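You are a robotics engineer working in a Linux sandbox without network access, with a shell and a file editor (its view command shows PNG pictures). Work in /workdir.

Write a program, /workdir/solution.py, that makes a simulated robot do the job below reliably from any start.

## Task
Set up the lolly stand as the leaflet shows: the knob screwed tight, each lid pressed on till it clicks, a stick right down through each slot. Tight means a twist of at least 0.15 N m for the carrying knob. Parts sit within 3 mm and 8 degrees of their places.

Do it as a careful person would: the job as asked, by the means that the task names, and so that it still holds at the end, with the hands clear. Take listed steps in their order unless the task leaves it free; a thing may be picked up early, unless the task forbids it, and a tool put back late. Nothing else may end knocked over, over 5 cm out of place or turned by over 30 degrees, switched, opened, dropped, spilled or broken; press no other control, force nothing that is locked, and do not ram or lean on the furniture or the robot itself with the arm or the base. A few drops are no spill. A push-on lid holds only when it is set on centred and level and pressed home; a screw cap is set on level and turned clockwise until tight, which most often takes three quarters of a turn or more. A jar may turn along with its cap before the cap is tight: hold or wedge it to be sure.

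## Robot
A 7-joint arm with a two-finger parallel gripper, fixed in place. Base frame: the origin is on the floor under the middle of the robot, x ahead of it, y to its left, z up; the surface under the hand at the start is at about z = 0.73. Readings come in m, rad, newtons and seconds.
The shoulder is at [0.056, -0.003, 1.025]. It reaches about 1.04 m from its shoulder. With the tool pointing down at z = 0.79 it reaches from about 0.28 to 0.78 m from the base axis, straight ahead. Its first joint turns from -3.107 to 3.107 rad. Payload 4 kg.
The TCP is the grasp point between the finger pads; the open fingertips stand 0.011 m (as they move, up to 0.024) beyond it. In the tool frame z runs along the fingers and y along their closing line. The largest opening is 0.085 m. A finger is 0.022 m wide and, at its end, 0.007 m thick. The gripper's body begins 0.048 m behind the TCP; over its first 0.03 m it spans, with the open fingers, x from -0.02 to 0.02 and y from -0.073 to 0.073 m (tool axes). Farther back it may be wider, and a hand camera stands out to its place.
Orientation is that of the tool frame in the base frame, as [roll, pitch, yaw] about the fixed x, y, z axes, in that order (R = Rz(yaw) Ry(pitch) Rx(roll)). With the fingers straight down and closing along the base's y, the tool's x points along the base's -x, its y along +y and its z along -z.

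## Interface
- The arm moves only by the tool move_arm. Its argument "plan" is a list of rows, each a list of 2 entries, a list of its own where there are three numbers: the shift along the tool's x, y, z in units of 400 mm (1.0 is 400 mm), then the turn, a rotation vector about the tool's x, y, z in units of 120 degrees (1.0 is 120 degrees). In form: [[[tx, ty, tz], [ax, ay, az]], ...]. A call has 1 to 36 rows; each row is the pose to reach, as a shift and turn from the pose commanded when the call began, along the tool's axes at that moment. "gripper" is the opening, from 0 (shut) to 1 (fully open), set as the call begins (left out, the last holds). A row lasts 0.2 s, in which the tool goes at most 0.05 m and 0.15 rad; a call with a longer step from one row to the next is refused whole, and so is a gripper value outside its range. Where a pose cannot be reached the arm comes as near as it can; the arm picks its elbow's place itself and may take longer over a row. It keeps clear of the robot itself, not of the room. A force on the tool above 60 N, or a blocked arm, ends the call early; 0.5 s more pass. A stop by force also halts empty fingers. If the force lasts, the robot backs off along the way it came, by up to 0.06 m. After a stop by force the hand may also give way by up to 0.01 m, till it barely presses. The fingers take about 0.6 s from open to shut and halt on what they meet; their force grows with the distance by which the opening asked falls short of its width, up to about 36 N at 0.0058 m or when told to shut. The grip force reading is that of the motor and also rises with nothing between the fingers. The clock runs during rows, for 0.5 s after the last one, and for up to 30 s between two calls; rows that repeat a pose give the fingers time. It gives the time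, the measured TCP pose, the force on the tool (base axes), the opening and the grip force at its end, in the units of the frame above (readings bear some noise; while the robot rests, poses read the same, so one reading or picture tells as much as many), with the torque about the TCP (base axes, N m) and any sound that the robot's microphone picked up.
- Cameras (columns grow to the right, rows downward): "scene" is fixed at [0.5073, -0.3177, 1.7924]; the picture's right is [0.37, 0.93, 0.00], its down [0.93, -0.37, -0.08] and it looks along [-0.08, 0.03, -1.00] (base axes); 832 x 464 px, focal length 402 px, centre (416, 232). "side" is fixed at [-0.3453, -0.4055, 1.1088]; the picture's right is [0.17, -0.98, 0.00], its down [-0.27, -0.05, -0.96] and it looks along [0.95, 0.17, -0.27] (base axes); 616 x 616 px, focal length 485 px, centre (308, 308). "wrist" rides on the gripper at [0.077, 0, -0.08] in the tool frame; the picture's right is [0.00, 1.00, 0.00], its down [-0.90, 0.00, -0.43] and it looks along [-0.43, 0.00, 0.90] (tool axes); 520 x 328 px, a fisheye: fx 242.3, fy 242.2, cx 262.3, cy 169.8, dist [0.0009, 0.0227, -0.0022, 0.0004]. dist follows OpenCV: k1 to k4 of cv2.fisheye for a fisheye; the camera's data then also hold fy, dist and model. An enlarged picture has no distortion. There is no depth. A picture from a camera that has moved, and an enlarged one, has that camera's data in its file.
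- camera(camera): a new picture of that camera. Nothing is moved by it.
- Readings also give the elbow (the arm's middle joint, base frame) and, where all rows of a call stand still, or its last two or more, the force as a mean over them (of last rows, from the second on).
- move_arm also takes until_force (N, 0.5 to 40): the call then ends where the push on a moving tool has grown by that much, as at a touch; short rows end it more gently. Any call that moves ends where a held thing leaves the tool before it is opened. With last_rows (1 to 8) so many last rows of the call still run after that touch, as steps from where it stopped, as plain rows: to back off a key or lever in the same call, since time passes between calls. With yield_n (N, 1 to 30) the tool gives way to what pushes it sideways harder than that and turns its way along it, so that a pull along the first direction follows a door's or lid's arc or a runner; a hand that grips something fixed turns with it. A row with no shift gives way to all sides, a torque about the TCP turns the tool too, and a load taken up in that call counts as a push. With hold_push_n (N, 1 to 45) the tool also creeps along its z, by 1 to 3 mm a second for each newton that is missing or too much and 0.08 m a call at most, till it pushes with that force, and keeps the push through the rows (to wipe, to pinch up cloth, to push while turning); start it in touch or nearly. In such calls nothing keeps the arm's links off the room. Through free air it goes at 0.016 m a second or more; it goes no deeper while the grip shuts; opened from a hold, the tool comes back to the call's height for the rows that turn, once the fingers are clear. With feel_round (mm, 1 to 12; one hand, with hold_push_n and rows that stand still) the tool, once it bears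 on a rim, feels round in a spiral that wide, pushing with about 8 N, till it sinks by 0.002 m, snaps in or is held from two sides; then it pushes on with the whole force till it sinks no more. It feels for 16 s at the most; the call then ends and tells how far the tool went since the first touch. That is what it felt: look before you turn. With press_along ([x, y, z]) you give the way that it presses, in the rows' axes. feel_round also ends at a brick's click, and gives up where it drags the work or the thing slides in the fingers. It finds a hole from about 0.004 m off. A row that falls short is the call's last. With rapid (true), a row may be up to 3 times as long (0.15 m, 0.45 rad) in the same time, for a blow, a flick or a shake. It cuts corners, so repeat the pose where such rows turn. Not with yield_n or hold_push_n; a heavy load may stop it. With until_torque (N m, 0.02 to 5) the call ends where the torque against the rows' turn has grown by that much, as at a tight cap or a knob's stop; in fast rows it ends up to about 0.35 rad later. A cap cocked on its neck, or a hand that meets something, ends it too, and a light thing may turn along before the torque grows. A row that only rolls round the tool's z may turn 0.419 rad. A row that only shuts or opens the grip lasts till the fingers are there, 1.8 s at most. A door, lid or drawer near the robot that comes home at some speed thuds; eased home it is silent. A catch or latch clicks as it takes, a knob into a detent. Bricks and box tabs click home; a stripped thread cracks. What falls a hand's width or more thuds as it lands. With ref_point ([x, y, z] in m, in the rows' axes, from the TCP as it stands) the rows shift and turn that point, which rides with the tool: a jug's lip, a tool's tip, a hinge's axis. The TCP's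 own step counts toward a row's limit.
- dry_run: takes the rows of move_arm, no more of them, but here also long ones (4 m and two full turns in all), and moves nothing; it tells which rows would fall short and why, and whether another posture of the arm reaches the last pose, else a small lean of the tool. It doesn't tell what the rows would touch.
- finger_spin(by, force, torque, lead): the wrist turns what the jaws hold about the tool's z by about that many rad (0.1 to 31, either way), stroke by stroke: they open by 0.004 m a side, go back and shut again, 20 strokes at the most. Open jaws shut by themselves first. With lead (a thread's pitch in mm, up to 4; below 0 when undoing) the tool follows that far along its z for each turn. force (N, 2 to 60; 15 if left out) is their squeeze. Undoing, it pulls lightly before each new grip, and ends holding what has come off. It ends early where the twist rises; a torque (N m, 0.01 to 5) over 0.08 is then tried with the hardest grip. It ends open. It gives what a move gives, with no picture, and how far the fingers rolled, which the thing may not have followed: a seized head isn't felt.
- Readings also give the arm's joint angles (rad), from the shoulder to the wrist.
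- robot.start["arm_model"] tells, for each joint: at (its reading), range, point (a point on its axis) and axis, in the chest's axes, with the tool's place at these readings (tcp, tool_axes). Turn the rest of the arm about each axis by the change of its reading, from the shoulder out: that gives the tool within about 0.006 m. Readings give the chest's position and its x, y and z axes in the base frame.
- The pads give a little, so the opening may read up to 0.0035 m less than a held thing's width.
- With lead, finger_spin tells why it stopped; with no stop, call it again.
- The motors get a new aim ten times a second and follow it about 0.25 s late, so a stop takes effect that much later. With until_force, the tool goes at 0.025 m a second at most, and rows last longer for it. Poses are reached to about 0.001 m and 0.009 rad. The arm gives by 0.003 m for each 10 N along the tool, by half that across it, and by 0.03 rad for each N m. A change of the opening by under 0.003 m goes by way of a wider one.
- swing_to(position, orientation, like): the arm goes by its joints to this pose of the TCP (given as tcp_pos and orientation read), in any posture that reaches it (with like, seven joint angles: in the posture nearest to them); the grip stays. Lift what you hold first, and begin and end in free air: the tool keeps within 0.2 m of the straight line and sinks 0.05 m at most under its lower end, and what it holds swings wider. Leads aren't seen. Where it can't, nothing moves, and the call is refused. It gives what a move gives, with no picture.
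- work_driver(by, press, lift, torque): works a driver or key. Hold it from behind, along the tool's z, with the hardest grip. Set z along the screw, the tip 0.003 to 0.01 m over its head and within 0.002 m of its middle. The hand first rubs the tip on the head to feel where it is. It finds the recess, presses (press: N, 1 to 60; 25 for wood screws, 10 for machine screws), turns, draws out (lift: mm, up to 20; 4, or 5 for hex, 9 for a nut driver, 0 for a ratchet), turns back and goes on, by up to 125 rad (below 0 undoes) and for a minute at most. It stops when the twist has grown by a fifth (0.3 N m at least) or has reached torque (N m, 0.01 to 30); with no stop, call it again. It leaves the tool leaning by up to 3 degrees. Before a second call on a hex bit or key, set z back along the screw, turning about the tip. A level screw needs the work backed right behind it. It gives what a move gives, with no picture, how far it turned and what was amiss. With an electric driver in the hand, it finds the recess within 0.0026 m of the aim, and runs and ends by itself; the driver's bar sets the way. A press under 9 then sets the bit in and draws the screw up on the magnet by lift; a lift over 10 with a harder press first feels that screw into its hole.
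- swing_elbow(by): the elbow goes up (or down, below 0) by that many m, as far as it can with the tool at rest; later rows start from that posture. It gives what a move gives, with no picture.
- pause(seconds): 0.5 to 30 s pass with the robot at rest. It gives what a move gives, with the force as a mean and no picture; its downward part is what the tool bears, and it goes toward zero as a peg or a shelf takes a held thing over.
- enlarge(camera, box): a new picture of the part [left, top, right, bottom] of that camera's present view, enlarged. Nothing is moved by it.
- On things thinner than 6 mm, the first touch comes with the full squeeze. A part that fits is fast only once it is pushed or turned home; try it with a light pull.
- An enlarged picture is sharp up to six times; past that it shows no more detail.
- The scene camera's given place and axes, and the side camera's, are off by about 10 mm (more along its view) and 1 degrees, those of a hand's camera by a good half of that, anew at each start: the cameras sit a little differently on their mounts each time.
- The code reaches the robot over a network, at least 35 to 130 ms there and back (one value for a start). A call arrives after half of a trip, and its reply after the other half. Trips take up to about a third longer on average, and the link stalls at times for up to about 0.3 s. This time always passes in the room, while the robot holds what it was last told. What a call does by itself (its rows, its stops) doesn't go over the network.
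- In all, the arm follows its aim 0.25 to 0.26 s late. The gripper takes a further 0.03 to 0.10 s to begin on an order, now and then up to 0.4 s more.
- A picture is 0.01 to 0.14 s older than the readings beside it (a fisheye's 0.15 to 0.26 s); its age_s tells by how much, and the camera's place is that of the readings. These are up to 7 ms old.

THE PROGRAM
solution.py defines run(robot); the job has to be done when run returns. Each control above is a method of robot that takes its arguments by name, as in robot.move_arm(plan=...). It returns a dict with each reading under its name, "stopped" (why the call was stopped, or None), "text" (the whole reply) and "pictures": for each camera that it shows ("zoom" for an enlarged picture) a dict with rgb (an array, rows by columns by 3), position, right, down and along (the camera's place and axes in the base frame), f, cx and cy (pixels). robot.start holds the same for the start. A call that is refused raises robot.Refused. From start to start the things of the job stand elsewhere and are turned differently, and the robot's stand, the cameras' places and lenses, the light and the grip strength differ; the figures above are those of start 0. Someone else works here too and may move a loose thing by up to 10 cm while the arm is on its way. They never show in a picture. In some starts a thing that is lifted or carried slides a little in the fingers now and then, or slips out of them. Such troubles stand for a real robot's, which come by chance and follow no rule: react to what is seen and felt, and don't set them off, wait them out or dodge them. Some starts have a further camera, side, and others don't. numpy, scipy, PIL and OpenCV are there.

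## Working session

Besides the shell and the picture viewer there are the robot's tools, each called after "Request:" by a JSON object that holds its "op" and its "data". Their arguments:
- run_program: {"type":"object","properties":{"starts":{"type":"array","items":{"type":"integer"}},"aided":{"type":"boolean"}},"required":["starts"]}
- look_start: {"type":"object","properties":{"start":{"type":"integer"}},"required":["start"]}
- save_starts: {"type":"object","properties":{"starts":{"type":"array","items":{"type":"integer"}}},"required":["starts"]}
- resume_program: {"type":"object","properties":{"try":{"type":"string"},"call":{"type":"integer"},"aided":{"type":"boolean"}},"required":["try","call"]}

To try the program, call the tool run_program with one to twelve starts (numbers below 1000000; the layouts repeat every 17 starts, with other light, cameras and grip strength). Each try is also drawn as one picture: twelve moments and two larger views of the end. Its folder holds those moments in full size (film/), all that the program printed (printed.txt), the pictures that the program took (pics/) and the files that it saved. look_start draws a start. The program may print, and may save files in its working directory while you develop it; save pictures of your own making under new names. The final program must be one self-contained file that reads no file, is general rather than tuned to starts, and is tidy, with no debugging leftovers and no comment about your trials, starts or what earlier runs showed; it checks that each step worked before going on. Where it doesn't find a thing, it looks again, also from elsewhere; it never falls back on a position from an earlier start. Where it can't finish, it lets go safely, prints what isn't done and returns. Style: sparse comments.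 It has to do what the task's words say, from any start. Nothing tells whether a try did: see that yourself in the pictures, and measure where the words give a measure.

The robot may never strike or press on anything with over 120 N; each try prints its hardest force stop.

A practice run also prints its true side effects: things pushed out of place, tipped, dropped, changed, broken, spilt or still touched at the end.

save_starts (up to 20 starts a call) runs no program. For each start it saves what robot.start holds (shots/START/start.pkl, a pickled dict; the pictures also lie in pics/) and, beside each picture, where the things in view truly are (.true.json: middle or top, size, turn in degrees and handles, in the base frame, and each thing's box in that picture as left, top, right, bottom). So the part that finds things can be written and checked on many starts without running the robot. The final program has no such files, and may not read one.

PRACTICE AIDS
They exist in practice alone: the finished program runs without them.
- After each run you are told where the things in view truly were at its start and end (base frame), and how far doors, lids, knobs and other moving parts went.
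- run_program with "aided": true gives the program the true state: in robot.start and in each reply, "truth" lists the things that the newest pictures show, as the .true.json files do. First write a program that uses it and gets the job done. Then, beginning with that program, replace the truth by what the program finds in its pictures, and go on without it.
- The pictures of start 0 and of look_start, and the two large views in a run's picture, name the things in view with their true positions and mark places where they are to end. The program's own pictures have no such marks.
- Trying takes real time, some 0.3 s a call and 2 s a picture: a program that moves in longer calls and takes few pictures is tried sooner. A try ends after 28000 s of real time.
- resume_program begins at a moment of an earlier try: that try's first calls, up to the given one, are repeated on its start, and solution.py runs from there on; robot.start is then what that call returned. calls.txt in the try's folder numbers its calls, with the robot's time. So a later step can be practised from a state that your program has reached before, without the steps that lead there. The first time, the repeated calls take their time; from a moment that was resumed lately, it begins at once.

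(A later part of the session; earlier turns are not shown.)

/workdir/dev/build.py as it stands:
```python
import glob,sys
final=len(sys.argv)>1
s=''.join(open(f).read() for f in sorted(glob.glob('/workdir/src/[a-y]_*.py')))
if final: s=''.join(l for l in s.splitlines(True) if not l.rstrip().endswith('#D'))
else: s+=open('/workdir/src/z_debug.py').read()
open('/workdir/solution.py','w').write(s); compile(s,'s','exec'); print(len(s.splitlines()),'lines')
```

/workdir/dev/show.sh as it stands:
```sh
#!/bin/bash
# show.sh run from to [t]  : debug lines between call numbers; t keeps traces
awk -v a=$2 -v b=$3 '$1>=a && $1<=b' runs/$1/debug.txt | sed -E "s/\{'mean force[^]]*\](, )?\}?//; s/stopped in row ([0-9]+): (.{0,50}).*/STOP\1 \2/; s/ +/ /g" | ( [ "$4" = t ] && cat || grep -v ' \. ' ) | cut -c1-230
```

Request:
{"op": "run_program", "data": {"starts": [86,87,88,89,90,91,92,93,94,95,96,97], "aided": true}}

```text
start 86: the program ran to its end; ended at 931 s after 401 calls; force stops 0; side effects: none; picture: runs/044_start86/film.png
truly, at the start (base frame, m): lolly stand base middle [0.615, 0.023, 0.777], turned -90.0 degrees; ring holder middle [0.725, 0.25, 0.741], turned -60.0 degrees; lolly mould middle [0.451, -0.222, 0.767], turned -119.0 degrees; lolly stick middle [0.727, -0.104, 0.795], turned -5.0 degrees; lolly mould middle [0.736, -0.025, 0.767], turned 9.0 degrees; lolly stick middle [0.724, -0.136, 0.795], turned -5.0 degrees; lolly mould middle [0.689, -0.349, 0.767], turned -178.0 degrees; lolly stick middle [0.721, -0.17, 0.795], turned -5.0 degrees; lolly mould middle [0.502, -0.144, 0.767], turned -165.0 degrees; lolly stick middle [0.718, -0.2, 0.795], turned -5.0 degrees; lolly mould middle [0.587, -0.196, 0.767], turned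 72.0 degrees; lolly stick middle [0.715, -0.234, 0.795], turned -5.0 degrees; lolly mould middle [0.803, -0.304, 0.767], turned -67.0 degrees; lolly stick middle [0.712, -0.263, 0.795], turned -5.0 degrees; carrying knob middle [0.381, -0.053, 0.759], turned -146.0 degrees; mould lid middle [0.474, 0.273, 0.741], turned 92.0 degrees
truly, at the end (base frame, m): lolly stand base middle [0.615, 0.023, 0.777], turned -92.0 degrees; ring holder middle [0.614, 0.023, 0.798], turned -92.0 degrees; lolly mould middle [0.669, 0.054, 0.776], turned -64.0 degrees; lolly stick middle [0.558, -0.005, 0.799], turned 27.0 degrees; lolly mould middle [0.559, -0.005, 0.776], turned 44.0 degrees; lolly stick middle [0.611, -0.038, 0.799], turned 28.0 degrees; lolly mould middle [0.666, -0.009, 0.776], turned -107.0 degrees; lolly stick middle [0.615, 0.086, 0.799], turned 28.0 degrees; lolly mould middle [0.616, 0.086, 0.776], turned -62.0 degrees; lolly stick middle [0.666, -0.009, 0.799], turned 28.0 degrees; lolly mould middle [0.562, 0.058, 0.776], turned 58.0 degrees; lolly stick middle [0.669, 0.053, 0.799], turned 27.0 degrees; lolly mould middle [0.612, -0.038, 0.776], turned -15.0 degrees; lolly stick middle [0.563, 0.057, 0.799], turned 28.0 degrees; carrying knob middle [0.615, 0.023, 0.838], turned -154.0 degrees; mould lid middle [0.612, -0.038, 0.814], turned -152.0 degrees
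The lolly stand is set up.

start 87: the program ran to its end; ended at 892 s after 405 calls; force stops 0; side effects: none; picture: runs/044_start87/film.png
truly, at the start (base frame, m): lolly stand base middle [0.637, -0.01, 0.777], turned 176.0 degrees; ring holder middle [0.732, 0.24, 0.741], turned -54.0 degrees; lolly mould middle [0.548, -0.149, 0.767], turned 12.0 degrees; lolly stick middle [0.742, -0.148, 0.795], turned -5.0 degrees; lolly mould middle [0.422, -0.09, 0.767], turned 128.0 degrees; lolly stick middle [0.739, -0.18, 0.795], turned -5.0 degrees; lolly mould middle [0.643, -0.171, 0.767], turned -29.0 degrees; lolly stick middle [0.735, -0.214, 0.795], turned -5.0 degrees; lolly mould middle [0.429, -0.349, 0.767], turned -96.0 degrees; lolly stick middle [0.733, -0.243, 0.795], turned -5.0 degrees; lolly mould middle [0.54, -0.215, 0.767], turned -94.0 degrees; lolly stick middle [0.729, -0.278, 0.795], turned -5.0 degrees; lolly mould middle [0.441, -0.274, 0.767], turned 169.0 degrees; lolly stick middle [0.727, -0.307, 0.795], turned -5.0 degrees; carrying knob middle [0.441, 0.054, 0.759], turned -140.0 degrees; mould lid middle [0.498, 0.294, 0.741], turned 3.0 degrees
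truly, at the end (base frame, m): lolly stand base middle [0.636, -0.009, 0.777], turned 176.0 degrees; ring holder middle [0.636, -0.008, 0.798], turned -64.0 degrees; lolly mould middle [0.671, 0.044, 0.776], turned 130.0 degrees; lolly stick middle [0.6, -0.058, 0.799], turned -2.0 degrees; lolly mould middle [0.575, -0.003, 0.776], turned 145.0 degrees; lolly stick middle [0.663, -0.063, 0.799], turned -4.0 degrees; lolly mould middle [0.698, -0.012, 0.776], turned -18.0 degrees; lolly stick middle [0.671, 0.044, 0.799], turned -3.0 degrees; lolly mould middle [0.609, 0.048, 0.776], turned -105.0 degrees; lolly stick middle [0.609, 0.048, 0.799], turned -4.0 degrees; lolly mould middle [0.663, -0.063, 0.776], turned -86.0 degrees; lolly stick middle [0.576, -0.003, 0.799], turned -4.0 degrees; lolly mould middle [0.6, -0.058, 0.776], turned -94.0 degrees; lolly stick middle [0.698, -0.013, 0.799], turned -5.0 degrees; carrying knob middle [0.636, -0.009, 0.838], turned -166.0 degrees; mould lid middle [0.663, -0.063, 0.814], turned -4.0 degrees
The lolly stand is set up.

start 88: the program ran to its end; ended at 918 s after 404 calls; force stops 0; side effects: none; picture: runs/044_start88/film.png
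truly, at the start (base frame, m): lolly stand base middle [0.671, 0.107, 0.777], turned -87.0 degrees; ring holder middle [0.735, 0.348, 0.741], turned -60.0 degrees; lolly mould middle [0.486, 0.137, 0.767], turned -85.0 degrees; lolly stick middle [0.725, -0.061, 0.795], turned -1.0 degrees; lolly mould middle [0.839, -0.227, 0.767], turned -14.0 degrees; lolly stick middle [0.724, -0.093, 0.795], turned -1.0 degrees; lolly mould middle [0.398, -0.125, 0.767], turned 34.0 degrees; lolly stick middle [0.724, -0.127, 0.795], turned -1.0 degrees; lolly mould middle [0.529, -0.055, 0.767], turned 119.0 degrees; lolly stick middle [0.724, -0.157, 0.795], turned -1.0 degrees; lolly mould middle [0.54, 0.025, 0.767], turned -154.0 degrees; lolly stick middle [0.723, -0.191, 0.795], turned -1.0 degrees; lolly mould middle [0.584, -0.153, 0.767], turned -94.0 degrees; lolly stick middle [0.723, -0.221, 0.795], turned -1.0 degrees; carrying knob middle [0.418, 0.095, 0.759], turned -21.0 degrees; mould lid middle [0.487, 0.442, 0.741], turned -176.0 degrees
truly, at the end (base frame, m): lolly stand base middle [0.671, 0.107, 0.777], turned -88.0 degrees; ring holder middle [0.671, 0.107, 0.798], turned -88.0 degrees; lolly mould middle [0.673, 0.045, 0.776], turned -144.0 degrees; lolly stick middle [0.618, 0.073, 0.799], turned 32.0 degrees; lolly mould middle [0.616, 0.136, 0.776], turned 25.0 degrees; lolly stick middle [0.673, 0.044, 0.799], turned 32.0 degrees; lolly mould middle [0.618, 0.074, 0.776], turned 89.0 degrees; lolly stick middle [0.669, 0.17, 0.799], turned 33.0 degrees; lolly mould middle [0.726, 0.078, 0.776], turned 136.0 degrees; lolly stick middle [0.727, 0.078, 0.799], turned 32.0 degrees; lolly mould middle [0.669, 0.169, 0.776], turned -134.0 degrees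; lolly stick middle [0.725, 0.14, 0.799], turned 33.0 degrees; lolly mould middle [0.724, 0.14, 0.776], turned -67.0 degrees; lolly stick middle [0.616, 0.135, 0.799], turned 33.0 degrees; carrying knob middle [0.671, 0.107, 0.838], turned -40.0 degrees; mould lid middle [0.616, 0.136, 0.814], turned -146.0 degrees
The lolly stand is set up.

start 89: the program ran to its end; ended at 886 s after 397 calls; force stops 0; side effects: none; picture: runs/044_start89/film.png
truly, at the start (base frame, m): lolly stand base middle [0.639, 0.005, 0.777], turned -109.0 degrees; ring holder middle [0.725, 0.258, 0.741], turned -60.0 degrees; lolly mould middle [0.587, -0.176, 0.767], turned 35.0 degrees; lolly stick middle [0.725, -0.139, 0.795], turned 0.0 degrees; lolly mould middle [0.422, -0.062, 0.767], turned -58.0 degrees; lolly stick middle [0.725, -0.171, 0.795], turned 0.0 degrees; lolly mould middle [0.451, -0.198, 0.767], turned 101.0 degrees; lolly stick middle [0.725, -0.205, 0.795], turned 0.0 degrees; lolly mould middle [0.525, -0.286, 0.767], turned -149.0 degrees; lolly stick middle [0.725, -0.235, 0.795], turned 0.0 degrees; lolly mould middle [0.875, -0.272, 0.767], turned 43.0 degrees; lolly stick middle [0.725, -0.269, 0.795], turned 0.0 degrees; lolly mould middle [0.608, -0.313, 0.767], turned 14.0 degrees; lolly stick middle [0.725, -0.299, 0.795], turned 0.0 degrees; carrying knob middle [0.472, 0.073, 0.759], turned -114.0 degrees; mould lid middle [0.443, 0.314, 0.741], turned 113.0 degrees
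truly, at the end (base frame, m): lolly stand base middle [0.64, 0.005, 0.777], turned -109.0 degrees; ring holder middle [0.64, 0.006, 0.798], turned -109.0 degrees; lolly mould middle [0.701, 0.017, 0.776], turned 61.0 degrees; lolly stick middle [0.579, -0.008, 0.799], turned 12.0 degrees; lolly mould middle [0.58, -0.008, 0.776], turned -53.0 degrees; lolly stick middle [0.622, -0.054, 0.799], turned 11.0 degrees; lolly mould middle [0.6, 0.052, 0.776], turned 83.0 degrees; lolly stick middle [0.681, -0.043, 0.799], turned 11.0 degrees; lolly mould middle [0.622, -0.054, 0.776], turned 131.0 degrees; lolly stick middle [0.66, 0.063, 0.799], turned 12.0 degrees; lolly mould middle [0.66, 0.064, 0.776], turned -1.0 degrees; lolly stick middle [0.6, 0.051, 0.799], turned 11.0 degrees; lolly mould middle [0.681, -0.042, 0.776], turned 41.0 degrees; lolly stick middle [0.701, 0.016, 0.799], turned 12.0 degrees; carrying knob middle [0.64, 0.005, 0.838], turned -129.0 degrees; mould lid middle [0.58, -0.008, 0.814], turned -168.0 degrees
The lolly stand is set up.

start 90: the program ran to its end; ended at 902 s after 403 calls; force stops 0; side effects: none; picture: runs/044_start90/film.png
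truly, at the start (base frame, m): lolly stand base middle [0.635, 0.008, 0.777], turned -10.0 degrees; ring holder middle [0.727, 0.246, 0.741], turned -57.0 degrees; lolly mould middle [0.582, -0.136, 0.767], turned -55.0 degrees; lolly stick middle [0.713, -0.169, 0.795], turned 1.0 degrees; lolly mould middle [0.407, -0.216, 0.767], turned 11.0 degrees; lolly stick middle [0.713, -0.201, 0.795], turned 1.0 degrees; lolly mould middle [0.521, -0.226, 0.767], turned -104.0 degrees; lolly stick middle [0.714, -0.236, 0.795], turned 1.0 degrees; lolly mould middle [0.469, 0.026, 0.767], turned 171.0 degrees; lolly stick middle [0.715, -0.265, 0.795], turned 1.0 degrees; lolly mould middle [0.844, -0.306, 0.767], turned 105.0 degrees; lolly stick middle [0.715, -0.3, 0.795], turned 1.0 degrees; lolly mould middle [0.388, -0.075, 0.767], turned -165.0 degrees; lolly stick middle [0.716, -0.329, 0.795], turned 1.0 degrees; carrying knob middle [0.401, 0.033, 0.759], turned -171.0 degrees; mould lid middle [0.321, 0.234, 0.741], turned -159.0 degrees
truly, at the end (base frame, m): lolly stand base middle [0.635, 0.011, 0.777], turned -9.0 degrees; ring holder middle [0.635, 0.012, 0.798], turned -69.0 degrees; lolly mould middle [0.595, -0.035, 0.776], turned 18.0 degrees; lolly stick middle [0.572, 0.021, 0.799], turned -9.0 degrees; lolly mould middle [0.673, 0.059, 0.776], turned 92.0 degrees; lolly stick middle [0.613, 0.071, 0.799], turned -9.0 degrees; lolly mould middle [0.657, -0.046, 0.776], turned -150.0 degrees; lolly stick middle [0.695, 0.002, 0.799], turned -10.0 degrees; lolly mould middle [0.573, 0.022, 0.776], turned 177.0 degrees; lolly stick middle [0.673, 0.059, 0.799], turned -9.0 degrees; lolly mould middle [0.613, 0.07, 0.776], turned 94.0 degrees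; lolly stick middle [0.595, -0.036, 0.799], turned -9.0 degrees; lolly mould middle [0.696, 0.002, 0.776], turned -153.0 degrees; lolly stick middle [0.656, -0.046, 0.799], turned -8.0 degrees; carrying knob middle [0.635, 0.011, 0.838], turned 165.0 degrees; mould lid middle [0.595, -0.035, 0.814], turned -9.0 degrees
The lolly stand is set up.

start 91: the program ran to its end; ended at 879 s after 392 calls; force stops 0; side effects: none; picture: runs/044_start91/film.png
truly, at the start (base frame, m): lolly stand base middle [0.628, 0.327, 0.777], turned -3.0 degrees; ring holder middle [0.731, 0.553, 0.741], turned -60.0 degrees; lolly mould middle [0.364, 0.24, 0.767], turned 130.0 degrees; lolly stick middle [0.751, 0.18, 0.795], turned -9.0 degrees; lolly mould middle [0.628, -0.026, 0.767], turned 92.0 degrees; lolly stick middle [0.747, 0.148, 0.795], turned -9.0 degrees; lolly mould middle [0.55, 0.114, 0.767], turned -121.0 degrees; lolly stick middle [0.741, 0.114, 0.795], turned -9.0 degrees; lolly mould middle [0.442, 0.294, 0.767], turned 36.0 degrees; lolly stick middle [0.737, 0.085, 0.795], turned -9.0 degrees; lolly mould middle [0.805, -0.074, 0.767], turned 87.0 degrees; lolly stick middle [0.732, 0.051, 0.795], turned -9.0 degrees; lolly mould middle [0.648, 0.144, 0.767], turned -57.0 degrees; lolly stick middle [0.728, 0.022, 0.795], turned -9.0 degrees; carrying knob middle [0.372, 0.348, 0.759], turned -175.0 degrees; mould lid middle [0.344, 0.57, 0.741], turned -22.0 degrees
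truly, at the end (base frame, m): lolly stand base middle [0.628, 0.327, 0.777], turned -4.0 degrees; ring holder middle [0.628, 0.327, 0.798], turned -124.0 degrees; lolly mould middle [0.656, 0.271, 0.776], turned 73.0 degrees; lolly stick middle [0.567, 0.331, 0.799], turned 56.0 degrees; lolly mould middle [0.602, 0.382, 0.776], turned 172.0 degrees; lolly stick middle [0.691, 0.321, 0.799], turned 56.0 degrees; lolly mould middle [0.664, 0.378, 0.776], turned -79.0 degrees; lolly stick middle [0.664, 0.378, 0.799], turned 56.0 degrees; lolly mould middle [0.691, 0.322, 0.776], turned 26.0 degrees; lolly stick middle [0.602, 0.382, 0.799], turned 57.0 degrees; lolly mould middle [0.567, 0.331, 0.776], turned 129.0 degrees; lolly stick middle [0.656, 0.27, 0.799], turned 56.0 degrees; lolly mould middle [0.594, 0.275, 0.776], turned -16.0 degrees; lolly stick middle [0.594, 0.274, 0.799], turned 56.0 degrees; carrying knob middle [0.628, 0.327, 0.838], turned -178.0 degrees; mould lid middle [0.602, 0.382, 0.814], turned -123.0 degrees
The lolly stand is set up.

start 92: the program ran to its end; ended at 907 s after 394 calls; force stops 0; side effects: none; picture: runs/044_start92/film.png
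truly, at the start (base frame, m): lolly stand base middle [0.682, 0.216, 0.777], turned -96.0 degrees; ring holder middle [0.73, 0.448, 0.741], turned -59.0 degrees; lolly mould middle [0.556, 0.093, 0.767], turned 172.0 degrees; lolly stick middle [0.725, 0.061, 0.795], turned 0.0 degrees; lolly mould middle [0.651, 0.03, 0.767], turned 115.0 degrees; lolly stick middle [0.725, 0.029, 0.795], turned 0.0 degrees; lolly mould middle [0.453, 0.129, 0.767], turned 177.0 degrees; lolly stick middle [0.725, -0.005, 0.795], turned 0.0 degrees; lolly mould middle [0.421, 0.259, 0.767], turned 118.0 degrees; lolly stick middle [0.725, -0.035, 0.795], turned 0.0 degrees; lolly mould middle [0.548, -0.09, 0.767], turned -75.0 degrees; lolly stick middle [0.725, -0.069, 0.795], turned 0.0 degrees; lolly mould middle [0.632, -0.081, 0.767], turned -119.0 degrees; lolly stick middle [0.725, -0.099, 0.795], turned 0.0 degrees; carrying knob middle [0.497, 0.25, 0.759], turned -175.0 degrees; mould lid middle [0.379, 0.509, 0.741], turned -31.0 degrees
truly, at the end (base frame, m): lolly stand base middle [0.68, 0.217, 0.777], turned -97.0 degrees; ring holder middle [0.68, 0.217, 0.798], turned -98.0 degrees; lolly mould middle [0.737, 0.241, 0.776], turned -177.0 degrees; lolly stick middle [0.689, 0.28, 0.799], turned 22.0 degrees; lolly mould middle [0.623, 0.195, 0.776], turned 139.0 degrees; lolly stick middle [0.623, 0.194, 0.799], turned 23.0 degrees; lolly mould middle [0.632, 0.256, 0.776], turned 110.0 degrees; lolly stick middle [0.672, 0.157, 0.799], turned 22.0 degrees; lolly mould middle [0.689, 0.28, 0.776], turned 132.0 degrees; lolly stick middle [0.632, 0.255, 0.799], turned 22.0 degrees; lolly mould middle [0.728, 0.18, 0.776], turned -69.0 degrees; lolly stick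 middle [0.728, 0.18, 0.799], turned 22.0 degrees; lolly mould middle [0.672, 0.157, 0.776], turned -164.0 degrees; lolly stick middle [0.736, 0.241, 0.799], turned 21.0 degrees; carrying knob middle [0.68, 0.217, 0.838], turned 171.0 degrees; mould lid middle [0.689, 0.28, 0.814], turned 22.0 degrees
The lolly stand is set up.

start 93: the program ran to its end; ended at 869 s after 396 calls; force stops 0; side effects: none; picture: runs/044_start93/film.png
truly, at the start (base frame, m): lolly stand base middle [0.558, 0.154, 0.777], turned 161.0 degrees; ring holder middle [0.732, 0.395, 0.741], turned -57.0 degrees; lolly mould middle [0.347, 0.093, 0.767], turned 65.0 degrees; lolly stick middle [0.698, -0.014, 0.795], turned 7.0 degrees; lolly mould middle [0.407, 0.236, 0.767], turned -1.0 degrees; lolly stick middle [0.701, -0.046, 0.795], turned 7.0 degrees; lolly mould middle [0.614, -0.09, 0.767], turned -2.0 degrees; lolly stick middle [0.705, -0.08, 0.795], turned 7.0 degrees; lolly mould middle [0.699, 0.157, 0.767], turned 20.0 degrees; lolly stick middle [0.709, -0.11, 0.795], turned 7.0 degrees; lolly mould middle [0.435, -0.068, 0.767], turned 33.0 degrees; lolly stick middle [0.713, -0.144, 0.795], turned 7.0 degrees; lolly mould middle [0.523, -0.107, 0.767], turned -80.0 degrees; lolly stick middle [0.717, -0.173, 0.795], turned 7.0 degrees; carrying knob middle [0.349, 0.269, 0.759], turned 78.0 degrees; mould lid middle [0.336, 0.357, 0.741], turned 87.0 degrees
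truly, at the end (base frame, m): lolly stand base middle [0.557, 0.152, 0.777], turned 160.0 degrees; ring holder middle [0.556, 0.152, 0.798], turned -76.0 degrees; lolly mould middle [0.615, 0.134, 0.776], turned 65.0 degrees; lolly stick middle [0.511, 0.108, 0.799], turned 44.0 degrees; lolly mould middle [0.541, 0.212, 0.776], turned 66.0 degrees; lolly stick middle [0.601, 0.194, 0.799], turned 44.0 degrees; lolly mould middle [0.511, 0.108, 0.776], turned 48.0 degrees; lolly stick middle [0.54, 0.212, 0.799], turned 44.0 degrees; lolly mould middle [0.496, 0.169, 0.776], turned 27.0 degrees; lolly stick middle [0.496, 0.169, 0.799], turned 43.0 degrees; lolly mould middle [0.601, 0.194, 0.776], turned 86.0 degrees; lolly stick middle [0.615, 0.134, 0.799], turned 46.0 degrees; lolly mould middle [0.571, 0.091, 0.776], turned -141.0 degrees; lolly stick middle [0.57, 0.09, 0.799], turned 43.0 degrees; carrying knob middle [0.557, 0.152, 0.838], turned 82.0 degrees; mould lid middle [0.571, 0.091, 0.814], turned -136.0 degrees
The lolly stand is set up.

start 94: the program ran to its end; ended at 929 s after 414 calls; force stops 0; side effects: none; picture: runs/044_start94/film.png
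truly, at the start (base frame, m): lolly stand base middle [0.613, 0.173, 0.777], turned -85.0 degrees; ring holder middle [0.729, 0.394, 0.741], turned -59.0 degrees; lolly mould middle [0.569, 0.012, 0.767], turned 44.0 degrees; lolly stick middle [0.661, 0.054, 0.795], turned 3.0 degrees; lolly mould middle [0.419, -0.066, 0.767], turned -133.0 degrees; lolly stick middle [0.663, 0.022, 0.795], turned 3.0 degrees; lolly mould middle [0.821, -0.168, 0.767], turned -59.0 degrees; lolly stick middle [0.665, -0.012, 0.795], turned 3.0 degrees; lolly mould middle [0.741, 0.154, 0.767], turned -78.0 degrees; lolly stick middle [0.666, -0.041, 0.795], turned 3.0 degrees; lolly mould middle [0.436, 0.097, 0.767], turned 115.0 degrees; lolly stick middle [0.668, -0.076, 0.795], turned 3.0 degrees; lolly mould middle [0.611, -0.18, 0.767], turned 12.0 degrees; lolly stick middle [0.67, -0.105, 0.795], turned 3.0 degrees; carrying knob middle [0.512, 0.326, 0.759], turned -93.0 degrees; mould lid middle [0.279, 0.409, 0.741], turned 83.0 degrees
truly, at the end (base frame, m): lolly stand base middle [0.613, 0.175, 0.777], turned -87.0 degrees; ring holder middle [0.613, 0.174, 0.798], turned -87.0 degrees; lolly mould middle [0.558, 0.202, 0.776], turned 9.0 degrees; lolly stick middle [0.558, 0.202, 0.799], turned 33.0 degrees; lolly mould middle [0.665, 0.207, 0.776], turned -98.0 degrees; lolly stick middle [0.665, 0.206, 0.799], turned 33.0 degrees; lolly mould middle [0.617, 0.112, 0.776], turned -13.0 degrees; lolly stick middle [0.669, 0.145, 0.799], turned 33.0 degrees; lolly mould middle [0.562, 0.141, 0.776], turned -74.0 degrees; lolly stick middle [0.611, 0.236, 0.799], turned 32.0 degrees; lolly mould middle [0.611, 0.236, 0.776], turned -167.0 degrees; lolly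 stick middle [0.616, 0.112, 0.799], turned 33.0 degrees; lolly mould middle [0.669, 0.146, 0.776], turned 29.0 degrees; lolly stick middle [0.562, 0.141, 0.799], turned 33.0 degrees; carrying knob middle [0.613, 0.175, 0.838], turned -126.0 degrees; mould lid middle [0.669, 0.146, 0.814], turned 33.0 degrees
The lolly stand is set up.

start 95: the program ran to its end; ended at 906 s after 401 calls; force stops 0; side effects: none; picture: runs/044_start95/film.png
truly, at the start (base frame, m): lolly stand base middle [0.667, 0.025, 0.777], turned -164.0 degrees; ring holder middle [0.725, 0.25, 0.741], turned -60.0 degrees; lolly mould middle [0.594, -0.204, 0.767], turned 119.0 degrees; lolly stick middle [0.717, -0.191, 0.795], turned -6.0 degrees; lolly mould middle [0.397, -0.265, 0.767], turned -4.0 degrees; lolly stick middle [0.713, -0.222, 0.795], turned -6.0 degrees; lolly mould middle [0.576, -0.286, 0.767], turned 49.0 degrees; lolly stick middle [0.71, -0.256, 0.795], turned -6.0 degrees; lolly mould middle [0.413, 0.01, 0.767], turned 48.0 degrees; lolly stick middle [0.706, -0.286, 0.795], turned -6.0 degrees; lolly mould middle [0.424, -0.132, 0.767], turned 66.0 degrees; lolly stick middle [0.703, -0.32, 0.795], turned -6.0 degrees; lolly mould middle [0.501, -0.123, 0.767], turned -101.0 degrees; lolly stick middle [0.699, -0.35, 0.795], turned -6.0 degrees; carrying knob middle [0.503, 0.102, 0.759], turned 111.0 degrees; mould lid middle [0.372, 0.236, 0.741], turned 109.0 degrees
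truly, at the end (base frame, m): lolly stand base middle [0.666, 0.026, 0.777], turned -165.0 degrees; ring holder middle [0.666, 0.025, 0.798], turned -105.0 degrees; lolly mould middle [0.649, -0.035, 0.776], turned 165.0 degrees; lolly stick middle [0.606, 0.01, 0.799], turned 16.0 degrees; lolly mould middle [0.624, 0.07, 0.776], turned -13.0 degrees; lolly stick middle [0.709, -0.018, 0.799], turned 16.0 degrees; lolly mould middle [0.682, 0.086, 0.776], turned 108.0 degrees; lolly stick middle [0.682, 0.086, 0.799], turned 15.0 degrees; lolly mould middle [0.606, 0.01, 0.776], turned 47.0 degrees; lolly stick middle [0.649, -0.035, 0.799], turned 16.0 degrees; lolly mould middle [0.71, -0.018, 0.776], turned 81.0 degrees; lolly stick middle [0.624, 0.07, 0.799], turned 16.0 degrees; lolly mould middle [0.725, 0.041, 0.776], turned -71.0 degrees; lolly stick middle [0.725, 0.041, 0.799], turned 15.0 degrees; carrying knob middle [0.666, 0.026, 0.838], turned 83.0 degrees; mould lid middle [0.682, 0.086, 0.814], turned 15.0 degrees
The lolly stand is set up.

start 96: the program ran to its end; ended at 898 s after 398 calls; force stops 0; side effects: none; picture: runs/044_start96/film.png
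truly, at the start (base frame, m): lolly stand base middle [0.607, 0.034, 0.777], turned 1.0 degrees; ring holder middle [0.741, 0.303, 0.741], turned -62.0 degrees; lolly mould middle [0.736, 0.113, 0.767], turned 96.0 degrees; lolly stick middle [0.737, -0.023, 0.795], turned -1.0 degrees; lolly mould middle [0.609, -0.265, 0.767], turned 136.0 degrees; lolly stick middle [0.736, -0.055, 0.795], turned -1.0 degrees; lolly mould middle [0.468, 0.035, 0.767], turned -68.0 degrees; lolly stick middle [0.735, -0.089, 0.795], turned -1.0 degrees; lolly mould middle [0.425, 0.152, 0.767], turned -127.0 degrees; lolly stick middle [0.734, -0.119, 0.795], turned -1.0 degrees; lolly mould middle [0.612, -0.104, 0.767], turned 170.0 degrees; lolly stick middle [0.733, -0.153, 0.795], turned -1.0 degrees; lolly mould middle [0.478, -0.052, 0.767], turned -69.0 degrees; lolly stick middle [0.733, -0.183, 0.795], turned -1.0 degrees; carrying knob middle [0.402, 0.067, 0.759], turned 149.0 degrees; mould lid middle [0.5, 0.375, 0.741], turned -90.0 degrees
truly, at the end (base frame, m): lolly stand base middle [0.563, 0.005, 0.777], turned 0.0 degrees; ring holder middle [0.563, 0.004, 0.798], turned -60.0 degrees; lolly mould middle [0.594, -0.048, 0.776], turned 28.0 degrees; lolly stick middle [0.5, 0.003, 0.799], turned 0.0 degrees; lolly mould middle [0.532, 0.058, 0.776], turned 83.0 degrees; lolly stick middle [0.532, 0.059, 0.799], turned 1.0 degrees; lolly mould middle [0.5, 0.004, 0.776], turned -38.0 degrees; lolly stick middle [0.595, -0.048, 0.799], turned 0.0 degrees; lolly mould middle [0.532, -0.05, 0.776], turned -89.0 degrees; lolly stick middle [0.593, 0.059, 0.799], turned 1.0 degrees; lolly mould middle [0.593, 0.059, 0.776], turned -62.0 degrees; lolly stick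 middle [0.624, 0.003, 0.799], turned 2.0 degrees; lolly mould middle [0.625, 0.004, 0.776], turned -96.0 degrees; lolly stick middle [0.532, -0.05, 0.799], turned -1.0 degrees; carrying knob middle [0.563, 0.005, 0.838], turned 121.0 degrees; mould lid middle [0.5, 0.004, 0.814], turned 1.0 degrees
The lolly stand is set up.

start 97: the program ran to its end; ended at 922 s after 397 calls; force stops 0; side effects: none; picture: runs/044_start97/film.png
truly, at the start (base frame, m): lolly stand base middle [0.589, -0.411, 0.777], turned -139.0 degrees; ring holder middle [0.827, -0.345, 0.741], turned -109.0 degrees; lolly mould middle [0.417, -0.752, 0.767], turned 49.0 degrees; lolly stick middle [0.425, -0.532, 0.795], turned -33.0 degrees; lolly mould middle [0.456, -0.312, 0.767], turned 112.0 degrees; lolly stick middle [0.408, -0.559, 0.795], turned -33.0 degrees; lolly mould middle [0.254, -0.426, 0.767], turned 0.0 degrees; lolly stick middle [0.389, -0.587, 0.795], turned -33.0 degrees; lolly mould middle [0.572, -0.605, 0.767], turned -65.0 degrees; lolly stick middle [0.373, -0.612, 0.795], turned -33.0 degrees; lolly mould middle [0.392, -0.462, 0.767], turned -61.0 degrees; lolly stick middle [0.354, -0.641, 0.795], turned -33.0 degrees; lolly mould middle [0.221, -0.55, 0.767], turned 81.0 degrees; lolly stick middle [0.337, -0.666, 0.795], turned -33.0 degrees; carrying knob middle [0.493, -0.23, 0.759], turned -124.0 degrees; mould lid middle [0.623, -0.104, 0.741], turned -95.0 degrees
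truly, at the end (base frame, m): lolly stand base middle [0.589, -0.41, 0.777], turned -141.0 degrees; ring holder middle [0.589, -0.411, 0.798], turned -141.0 degrees; lolly mould middle [0.542, -0.451, 0.776], turned 130.0 degrees; lolly stick middle [0.646, -0.434, 0.799], turned -20.0 degrees; lolly mould middle [0.646, -0.433, 0.776], turned 129.0 degrees; lolly stick middle [0.635, -0.372, 0.799], turned -20.0 degrees; lolly mould middle [0.636, -0.372, 0.776], turned 69.0 degrees; lolly stick middle [0.532, -0.389, 0.799], turned -20.0 degrees; lolly mould middle [0.531, -0.388, 0.776], turned -48.0 degrees; lolly stick middle [0.578, -0.351, 0.799], turned -21.0 degrees; lolly mould middle [0.579, -0.35, 0.776], turned -98.0 degrees; lolly stick middle [0.542, -0.451, 0.799], turned -21.0 degrees; lolly mould middle [0.6, -0.472, 0.776], turned 104.0 degrees; lolly stick middle [0.6, -0.473, 0.799], turned -20.0 degrees; carrying knob middle [0.589, -0.41, 0.838], turned -121.0 degrees; mould lid middle [0.542, -0.451, 0.814], turned -24.0 degrees
The lolly stand is set up.
```

```bash
cd /workdir && grep -H 'SETBACK\|followed\|DROPPED\|SLID\|askew after\|Traceback' runs/044_*/debug.txt | cut -c6-170; echo; grep -h 'borne' runs/044_*/debug.txt | awk '{printf "%s ", $4}'; echo; grep -h 'located rack' runs/044_*/debug.txt | awk '{print $6}' | sort -n | awk '{a[NR]=$1} END{print "rack shares", NR, a[1], a[int(NR*.02)], a[int(NR*.5)]}'; grep -h ' rack score' runs/044_*/debug.txt | awk '{printf "%s/%s ", $5, $6}'; echo; for r in runs/044_*; do echo -n "$(basename $r) snaps:"; grep -c "snap" $r/debug.txt; done; dev/show.sh 044_start96 15 60 | cut -c1-150
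```

```text
044_start86/debug.txt:247  663.8 SETBACK the lid cannot be set in as it is held
044_start87/debug.txt:279  685.0 SETBACK the lid is not where it was
044_start88/debug.txt: 33   75.0 SLID
044_start88/debug.txt: 36   80.2 SLID
044_start88/debug.txt:262  668.2 askew after -0.1517
044_start90/debug.txt:286  706.6 SETBACK the lid cannot be set in as it is held
044_start91/debug.txt:283  689.7 SLID
044_start94/debug.txt:257  653.5 SETBACK the lid is not where it was
044_start96/debug.txt: 31   71.4 followed base 0.4323 shift [-40. -30.   0.] turn [-0. -0. -0.]

0.28 0.24 0.26 0.24 0.24 0.28 0.28 0.24 0.24 0.28 0.24 0.23 
rack shares 144 0.91 0.92 1.00
0.9431/0.8485 0.9222/0.7855 0.9129/0.867 0.919/0.8267 0.9265/0.8412 0.9023/0.8486 0.894/0.8424 0.9387/0.8894 0.9487/0.8771 0.9012/0.75 0.9058/0.8244 0.9499/0.8322 
044_start86 snaps:6
044_start87 snaps:6
044_start88 snaps:6
044_start89 snaps:6
044_start90 snaps:6
044_start91 snaps:6
044_start92 snaps:6
044_start93 snaps:6
044_start94 snaps:6
044_start95 snaps:6
044_start96 snaps:6
044_start97 snaps:6
 15 33.9 holder score 0.4878
 15 33.9 holder score 0.437
 15 33.9 holder score 0.4786
 15 33.9 holder score 0.4988
 15 33.9 rough 4 [-0.0005 -0.0063 -0.0097 0.013 -0.0006 0.0016] 0.7307 0.0001
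 15 33.9 calibrated [-0.0015 -0.0064 -0.0093 0.0136 0.0013 0.001 ] 0.7304 0.1316
 15 33.9 leaflet 0.5365 [0.7963 0.0707 0.7304] -0.0244
 15 33.9 walls [(0.64, array([0.6963, 0.4379]), 1.5638736057001368), (0.09, array([ 0.9733, -0.2426]), -2.014051360888239)]
 21 49.9 lid [0.5724 0.2481 0.7414] [0.81 0.59]
 21 49.9 lid [0.5717 0.1734 0.7414] [0.87 0.78]
 21 49.9 lid [0.4993 0.376 0.7414] [0.84 0.54]
 21 49.9 lid [0.5903 0.3795 0.7414] [0.83 0.65]
 21 49.9 lid [0.4472 0.2704 0.7414] [0.77 0.46]
 21 49.9 lid [0.3278 0.2702 0.7414] [0.79 0.48]
 21 49.9 lid [0.3732 0.062 0.7414] [0.15 0.11]
 21 49.9 knob [0.4011 0.0668 0.7594] [0.79]
 21 49.9 mould [0.7361 0.1132 0.7679] [0.83]
 21 49.9 mould [0.4673 0.0347 0.768 ] [0.8]
 21 49.9 mould [ 0.611 -0.1043 0.768 ] [0.78]
 21 49.9 mould [ 0.4776 -0.0524 0.768 ] [0.76]
 21 49.9 mould [0.4235 0.1523 0.7679] [0.74]
 21 49.9 mould [ 0.6081 -0.2663 0.7679] [0.83]
 21 49.9 base score 0.5498 0.6439
 21 49.9 rack score 0.9058 0.8244
 21 49.9 missing []
 21 49.9 vs truth holder [-0.5 -0.2 0.4] yaw -0.3 tilt 0.0 0
 21 49.9 vs truth lid [-0.7 1. 0.4] yaw 90.0 tilt 0.0 0
 21 49.9 vs truth knob [-0.9 -0.2 0.4] yaw tilt 0.0 0
 21 49.9 vs truth mould [0.1 0.2 0.9] yaw tilt 0.0 0
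 21 49.9 vs truth mould [-0.9 -1.3 0.9] yaw tilt 0.0 0
 21 49.9 vs truth mould [-0.7 -0.3 1. ] yaw tilt 0.0 0
 21 49.9 vs truth mould [-1. -0.3 1. ] yaw tilt 0.0 0
 21 49.9 vs truth mould [-0.4 -0.4 1. ] yaw tilt 0.0 0
 21 49.9 vs truth mould [-1.5 0.3 0.9] yaw tilt 0.0 0
 21 49.9 vs truth base [-0.5 0.4 0.2] yaw -1.0 tilt 0.0 0
 21 49.9 vs truth stick [-1.2 -0.3 0.4] yaw -0.4 tilt 0.0 1
 21 49.9 vs truth stick [-1. -0.2 0.4] yaw -0.4 tilt 0.0 1
 21 49.9 vs truth stick [-0.8 1.8 0.4] yaw -0.4 tilt 0.0 1
 21 49.9 vs truth stick [-0.6 -0.2 0.4] yaw -0.4 tilt 0.0 1
 21 49.9 vs truth stick [-0.3 1.8 0.4] yaw -0.4 tilt 0.0 1
 21 49.9 vs truth stick [-1.1 -0.2 0.4] yaw -0.4 tilt 0.0 1
 23 60.9 stand shares [0.35 0.17 0.15 0.09 0.17 0.1 0.11 0.15 0.13 0.14 0.21 0.11 0.11 0.13 0.17 0.17]
 31 71.4 followed base 0.4323 shift [-40. -30. 0.] turn [-0. -0. -0.]
 33 73.6 stand shares [0.35 0.91]
 34 73.6 vs truth base [-0.8 0.4 0.2] yaw 0.7 tilt 0.0 0
 34 73.6 grip holder [0.7405 0.3028 0.7304] style [0.006 0.25 ] heading 0.2214 cost 0.7253
 36 78.7 located holder share 0.92 shift [ 0.3 0.2 -0. ] turn [-0. 0. 0.]
 36 78.7 vs truth holder [-0.2 0. 0.4] yaw -0.3 tilt 0.0 0
 39 81.6 located holder share 0.94 shift [ 0.3 0. -0. ] turn [ 0. 0. -0.]
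 39 81.6 vs truth holder [0.2 0. 0.4] yaw -0.3 tilt 0.0 0
 40 83.5 gripped 0.0326
 40 83.5 seat costs [0.3935]
 43 88.2 in hand holder [0.94 0.94 0.94 0.33 0.3 0.29 0.27 0.28 0.38 0.29 0.25 0.29 0.31 0.32 0.32 0.26 0.35 0.28 0.3 0.22 0.19 0.28 0.28 0.19 0.25 0.
 43 88.2 vs truth holder [-0.8 -0.3 0.4] yaw -0.1 tilt 0.4 0
 43 88.2 stand share 0.89 shift [-0.3 -0.3 -0. ] turn [-0. -0. 0.]
 43 88.2 vs truth base [-1.2 0.1 0.2] yaw 0.7 tilt 0.0 0
 47 97.7 touch True [ 0.0794 -0.422 0.432 ]
 50 100.5 stand shares [0.35 0.9 ]
 50 100.5 seated holder share 0.92 shift [ 0. -0.4 0.1] turn [-0. 0. -0.5]
 50 100.5 vs truth holder [-0.1 -0.2 -0.1] yaw 0.3 tilt 0.0 0
 52 103.0 stand shares [0.35 0.93]
 52 103.0 vs truth base [-1. 0.1 0.2] yaw 0.8 tilt 0.0 0
 52 103.0 vs truth holder [ 0. -0.2 -0.1] yaw 0.3 tilt 0.0 0
 52 103.0 grip knob [0.4011 0.0668 0.7304] style [0.038 0. ] heading 0.2618 cost 0.1399
 54 106.1 located knob share 0.90 shift [0.2 0.2 0. ] turn [-0. 0. 0.]
 54 106.1 vs truth knob [-0.7 -0. 0.4] yaw tilt 0.0 0
 57 109.1 located knob share 0.88 shift [-0.2 -0.2 0. ] turn [-0. -0. -0.]
 57 109.1 vs truth knob [-0.9 -0.3 0.4] yaw tilt 0.0 0
 58 111.0 gripped 0.0313
 58 111.0 seat costs [0.0476]
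```

```bash
cd /workdir && f(){ echo "== $1"; dev/show.sh $1 $2 $3 | grep -v 'in hand' | cut -c1-150; }; f 044_start86 238 268; f 044_start90 277 300; f 044_start87 274 298; f 044_start94 252 285
```

```text
== 044_start86
238 644.5 gripped 0.0441
238 644.5 seat costs [1.0958 inf inf]
241 649.7 vs truth lid [-0.1 1.7 -1.9] yaw 0.3 tilt 0.2 0
241 649.7 stand share 0.69 shift [1.2 1. 0. ] turn [0. 0. 0.1]
241 649.7 host mould share 0.90 shift [ 0.1 0.3 -0. ] turn [ 0. 0. -0.]
241 649.7 vs truth mould [ 0.8 1.5 -0.7] yaw tilt 0.0 0
241 649.7 seat costs [inf inf inf]
244 656.7 vs truth lid [-1.3 1.2 -1.3] yaw 0.1 tilt 0.1 0
247 663.8 SETBACK the lid cannot be set in as it is held
248 665.2 grip lid [0.4734 0.2744 0.7293] style [0.002 0. ] heading -0.4657 cost 1.2899
250 669.2 located lid share 0.90 shift [ 1.1 -0.8 0. ] turn [0. 0. 0.2]
250 669.2 vs truth lid [-0.5 0.6 -0.7] yaw 0.5 tilt 0.0 0
253 672.5 located lid share 0.93 shift [0.1 0.3 0. ] turn [0. 0. 0.2]
253 672.5 vs truth lid [-0.4 0.9 -0.7] yaw 0.7 tilt 0.0 0
254 674.4 gripped 0.0441
254 674.4 seat costs [0.8338 inf inf]
257 681.0 vs truth lid [-0.3 -0.1 0. ] yaw -0.2 tilt 0.2 0
257 681.0 stand share 0.73 shift [-1. -1.6 0. ] turn [ 0. -0. -0.1]
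257 681.0 host mould share 0.77 shift [0.2 0.4 0. ] turn [-0. 0. 0.]
257 681.0 vs truth mould [-0. 0.3 -0.7] yaw tilt 0.0 0
261 688.8 touch True [-0.0025 -0.804 0.2167]
264 691.6 seated lid share 0.91 shift [-0.3 -0.1 0.3] turn [-0. -0. 0.]
264 691.6 askew 0.0161
264 691.6 vs truth lid [-0.3 0.2 -0.7] yaw -0.1 tilt 0.0 0
264 691.6 grip lid [0.548 0.2109 0.7293] style [0.002 0.25 ] heading 0.0 cost 1.2414
266 698.9 located lid share 0.92 shift [-0.1 -0.5 0. ] turn [ 0. 0. 84.8]
266 698.9 grip lid [0.548 0.2104 0.7293] style [0.002 0.25 ] heading 1.4805 cost 1.3143
== 044_start90
277 687.5 located lid share 0.89 shift [-0.3 0.4 -0. ] turn [ 0. -0. -0.1]
278 689.5 gripped 0.044
278 689.5 seat costs [1.3871]
281 694.7 stand share 0.62 shift [-1. 0.1 -0. ] turn [-0. -0. -0.3]
281 694.7 host mould share 0.80 shift [ 0.2 -0.4 -0. ] turn [-0. -0. 0.]
281 694.7 vs truth mould [-0.5 -0.1 1.7] yaw tilt 0.0 0
281 694.7 seat costs [inf]
286 706.6 SETBACK the lid cannot be set in as it is held
287 707.9 grip lid [0.4821 0.2024 0.7317] style [ 0.002 -0.3 ] heading 0.8454 cost 1.6733
289 711.0 located lid share 0.95 shift [ 0.5 0.9 -0. ] turn [0. 0. 0.2]
292 714.1 located lid share 0.92 shift [ 0.1 -0. -0. ] turn [ 0. -0. 0.4]
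293 715.9 gripped 0.044
293 715.9 seat costs [1.3135]
296 721.1 stand share 0.67 shift [-0.3 0.1 -0. ] turn [-0. -0. 0.]
296 721.1 host mould share 0.79 shift [ 0.2 -0.2 -0. ] turn [-0. -0. 0.]
296 721.1 vs truth mould [-0.6 -0.1 1.7] yaw tilt 0.0 0
== 044_start87
275 672.2 seated lid share 0.96 shift [0.4 0.1 0.2] turn [0. 0. 0.]
275 672.2 askew 1.4015
275 672.2 grip lid [0.5005 0.1511 0.7309] style [ 0.002 -0.15 ] heading 1.0472 cost 1.5412
277 679.6 located lid share 0.94 shift [-0.2 -0. -0. ] turn [ 0. -0. -68.8]
277 679.6 grip lid [0.5002 0.1511 0.7309] style [ 0.002 -0.15 ] heading -0.1539 cost 1.5281
279 685.0 located lid share 0.00 shift [0. 0. 0.] turn [ 0. 0. -8.1]
279 685.0 SETBACK the lid is not where it was
287 696.0 lid [0.4825 0.0861 0.7419] [0.8 0.65]
287 696.0 grip lid [0.4825 0.0861 0.7309] style [ 0.002 -0.45 ] heading 0.9163 cost 1.5364
289 700.8 located lid share 0.98 shift [0. 0.1 0. ] turn [ -0. -0. -64.6]
289 700.8 grip lid [0.4826 0.0862 0.7309] style [0.002 0. ] heading 0.9664 cost 1.583
291 704.0 located lid share 0.96 shift [-0.1 0.2 -0. ] turn [ 0. -0. -0.8]
294 707.3 located lid share 0.92 shift [-0. -0.2 -0. ] turn [-0. 0. 0.2]
295 709.1 gripped 0.0441
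295 709.1 seat costs [1.593]
298 714.9 stand share 0.74 shift [ 0.4 -0.3 -0. ] turn [ 0. 0. -0.6]
298 714.9 host mould share 0.91 shift [ 0. -0.2 -0. ] turn [ 0. -0. -0.]
298 714.9 vs truth mould [0.4 0.5 0.9] yaw tilt 0.0 0
== 044_start94
253 640.3 seated lid share 0.94 shift [ 0.4 1.2 -0.3] turn [ 0. -0. -0.]
253 640.3 askew -0.5629
253 640.3 vs truth lid [ 0.6 -0.7 2.1] yaw 0.4 tilt 0.0 0
253 640.3 grip lid [0.498 0.4008 0.7321] style [ 0.002 -0.15 ] heading 1.0472 cost 1.3884
255 647.0 located lid share 0.92 shift [ 0.5 1.2 -0. ] turn [-0. -0. 82.6]
255 647.0 grip lid [0.4985 0.402 0.7321] style [ 0.002 -0.15 ] heading -0.652 cost 1.4314
257 653.5 located lid share 0.00 shift [0. 0. 0.] turn [-0. -0. 26.9]
257 653.5 SETBACK the lid is not where it was
265 665.4 lid [0.5567 0.382 0.7431] [0.72 0.57]
265 665.4 grip lid [0.5567 0.382 0.7321] style [ 0.002 -0.15 ] heading 1.0472 cost 1.364
267 670.8 located lid share 0.95 shift [-0.2 0.6 -0. ] turn [-0. -0. 79.7]
267 670.8 grip lid [0.5565 0.3826 0.7321] style [ 0.002 -0.15 ] heading -0.7039 cost 1.4247
269 677.3 located lid share 0.94 shift [ 0.6 -1.3 -0. ] turn [-0. 0. 0.1]
272 680.5 located lid share 0.96 shift [-0.3 0.2 -0. ] turn [ 0. 0. -0.7]
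273 682.4 gripped 0.0439
273 682.4 seat costs [1.255 1.837]
276 687.0 stand share 0.67 shift [-0.5 -0.3 -0. ] turn [ 0. 0. -0.5]
276 687.0 host mould share 0.82 shift [ 0. 0.3 -0. ] turn [ 0. 0. -0.]
276 687.0 vs truth mould [-0. -0.2 2.1] yaw tilt 0.0 0
281 696.1 touch True [-0.2345 -0.5992 -0.1141]
284 698.9 seated lid share 0.99 shift [ 0.1 -1. -0.2] turn [ 0. -0. 0.]
284 698.9 askew 0.1245
284 698.9 grip lid [0.361 0.1852 0.7321] style [0.002 0.25 ] heading 2.0944 cost 1.6267
```

```bash
cd /workdir && python dev/build.py final && python dev/lint.py; cat dev/lint.py | head -30; awk 'length>120{print FILENAME": "FNR": "length}' solution.py; grep -n -i '#D\|log(\|trace(\|snap(\|compare(\|truth\|pickle\|open(\|debug\|test_' solution.py; echo ---; grep -n '#' solution.py | cut -c1-150; echo ---; python - <<'E'
import ast,re,collections
src=open('/workdir/solution.py').read(); t=ast.parse(src)
words=collections.Counter(re.findall(r'[A-Za-z_]\w*',src))
defs=[n.name for n in ast.walk(t) if isinstance(n,(ast.FunctionDef,ast.ClassDef))]
tops=[x.id for n in t.body if isinstance(n,ast.Assign) for tg in n.targets for x in ast.walk(tg) if isinstance(x,ast.Name)]
imps=[a.asname or a.name for n in t.body if isinstance(n,(ast.Import,ast.ImportFrom)) for a in n.names]
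print('unused',[d for d in defs+tops+imps if words[d]<2])
for f in ast.walk(t):
    if isinstance(f,ast.FunctionDef):
        st={x.id for x in ast.walk(f) if isinstance(x,ast.Name) and isinstance(x.ctx,ast.Store)}|{a.arg for a in f.args.args}
        ld={x.id for x in ast.walk(f) if isinstance(x,ast.Name) and isinstance(x.ctx,ast.Load)}
        if st-ld-{'_','self'}: print(f.name,st-ld-{'_','self'})
E
```

```text
1757 lines
undefined set()
import ast,re,sys,collections
s=open('/workdir/solution.py').read(); t=ast.parse(s)
loads=collections.Counter([n.id for n in ast.walk(t) if isinstance(n,ast.Name) and isinstance(n.ctx,ast.Load)]+[n.attr for n in ast.walk(t) if isinstance(n,ast.Attribute) and isinstance(n.ctx,ast.Load)])
for n in ast.walk(t):
    if isinstance(n,(ast.FunctionDef,ast.ClassDef)) and not loads[n.name] and not n.name.startswith('__') and n.name!='run': print('unused def',n.name)
    if isinstance(n,(ast.Import,ast.ImportFrom)):
        for a in n.names:
            if not loads[(a.asname or a.name)]: print('unused import',a.name)
    if isinstance(n,ast.Attribute) and isinstance(n.ctx,ast.Store) and not loads[n.attr]: print('unused attr',n.attr)
    if isinstance(n,ast.FunctionDef):
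        L={m.id for m in ast.walk(n) if isinstance(m,ast.Name) and isinstance(m.ctx,ast.Load)}
        for v in {m.id for m in ast.walk(n) if isinstance(m,ast.Name) and isinstance(m.ctx,ast.Store)}|{a.arg for a in n.args.args}:
            if v not in L and v not in('_','self'): print('unused local',n.name,v)
for n in t.body:
    if isinstance(n,ast.Assign):
        for m in ast.walk(n):
            if isinstance(m,ast.Name) and isinstance(m.ctx,ast.Store) and not loads[m.id]: print('unused global',m.id)
import builtins
defined={m.id for m in ast.walk(t) if isinstance(m,ast.Name) and isinstance(m.ctx,ast.Store)}|{n.name for n in ast.walk(t) if isinstance(n,(ast.FunctionDef,ast.ClassDef))}|{a.arg for a in ast.walk(t) if isinstance(a,ast.arg)}|{(a.asname or a.name) for a in ast.walk(t) if isinstance(a,ast.alias)}|{h.name for h in ast.walk(t) if isinstance(h,ast.ExceptHandler)}|set(dir(builtins))
print('undefined',{m.id for m in ast.walk(t) if isinstance(m,ast.Name)}-defined)
for k,l in enumerate(s.splitlines(),1):
    if len(l)>120: print(k,len(l),l.strip()[:150])
356:        logs = np.log(self.rgb + 8)
516:        light = self.lay(view, np.log(view.channels[LIGHT] + 8), height)
604:        light = ground.lay(view, np.log(view.channels[LIGHT] + 8), .003)
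---
25:# ---------------------------------------------------------------- frames
98:# ---------------------------------------------------------------- the hand
136:# ---------------------------------------------------------------- the parts
138:# Radius against height; a part's frame lies in the middle of its foot.
152:# How a part lies when it has fallen over, with its middle over the origin and its top toward x.
159:# What an edge shows in: brightness of either sign, or a colour that is stronger inside.
308:# ---------------------------------------------------------------- pictures
528:        # A faint chequer keeps the correlation defined where the image is blank.
562:# ---------------------------------------------------------------- the scene
565:# Height and radius of level cuts that lie inside a standing part.
569:# Points on the leaning leaflet, from the middle of its foot.
793:# ---------------------------------------------------------------- the arm
952:# ---------------------------------------------------------------- planning
954:# width: between the pads; lows: the pads' lowest corner over the part's foot; opening: to come and go with;
955:# turns: in how many turns it fits its seat; entry: how far over its seat it can first touch;
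956:# headings (as indices) and tilts: how the hand may hold it.
1021:        # A flat stick is pinched short of its round end, by the pads' corners that rest on the table.
1089:            # Either end of a lying stick may serve as its top.
1164:# ---------------------------------------------------------------- the job
1167:# Heights of seated parts over the table, and of the knob where it first meets its thread.
1170:# How far over its seat a part may seem to stop and still be in it.
1172:# The span within which a lid may roll between the fingers.
1207:    # ------------------------------------------------------------ moving and looking
1215:                # A stick may have dropped back into its slot, so it is tried for there first.
1273:    # ------------------------------------------------------------ finding things
1421:    # ------------------------------------------------------------ handling a part
1439:        # A lying stick is so thin that the fingers go on till they feel the table.
1688:    # ------------------------------------------------------------ the leaflet's steps
1699:        # The leaflet shows all slots parallel, along a pair of spokes.
---
unused []
```

```bash
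cd /workdir && cp -r src dev/src_045 && cp solution.py dev/final_045.py && md5sum solution.py
```

```text
472c1fe84afde6d6355ff5401b140130  solution.py
```

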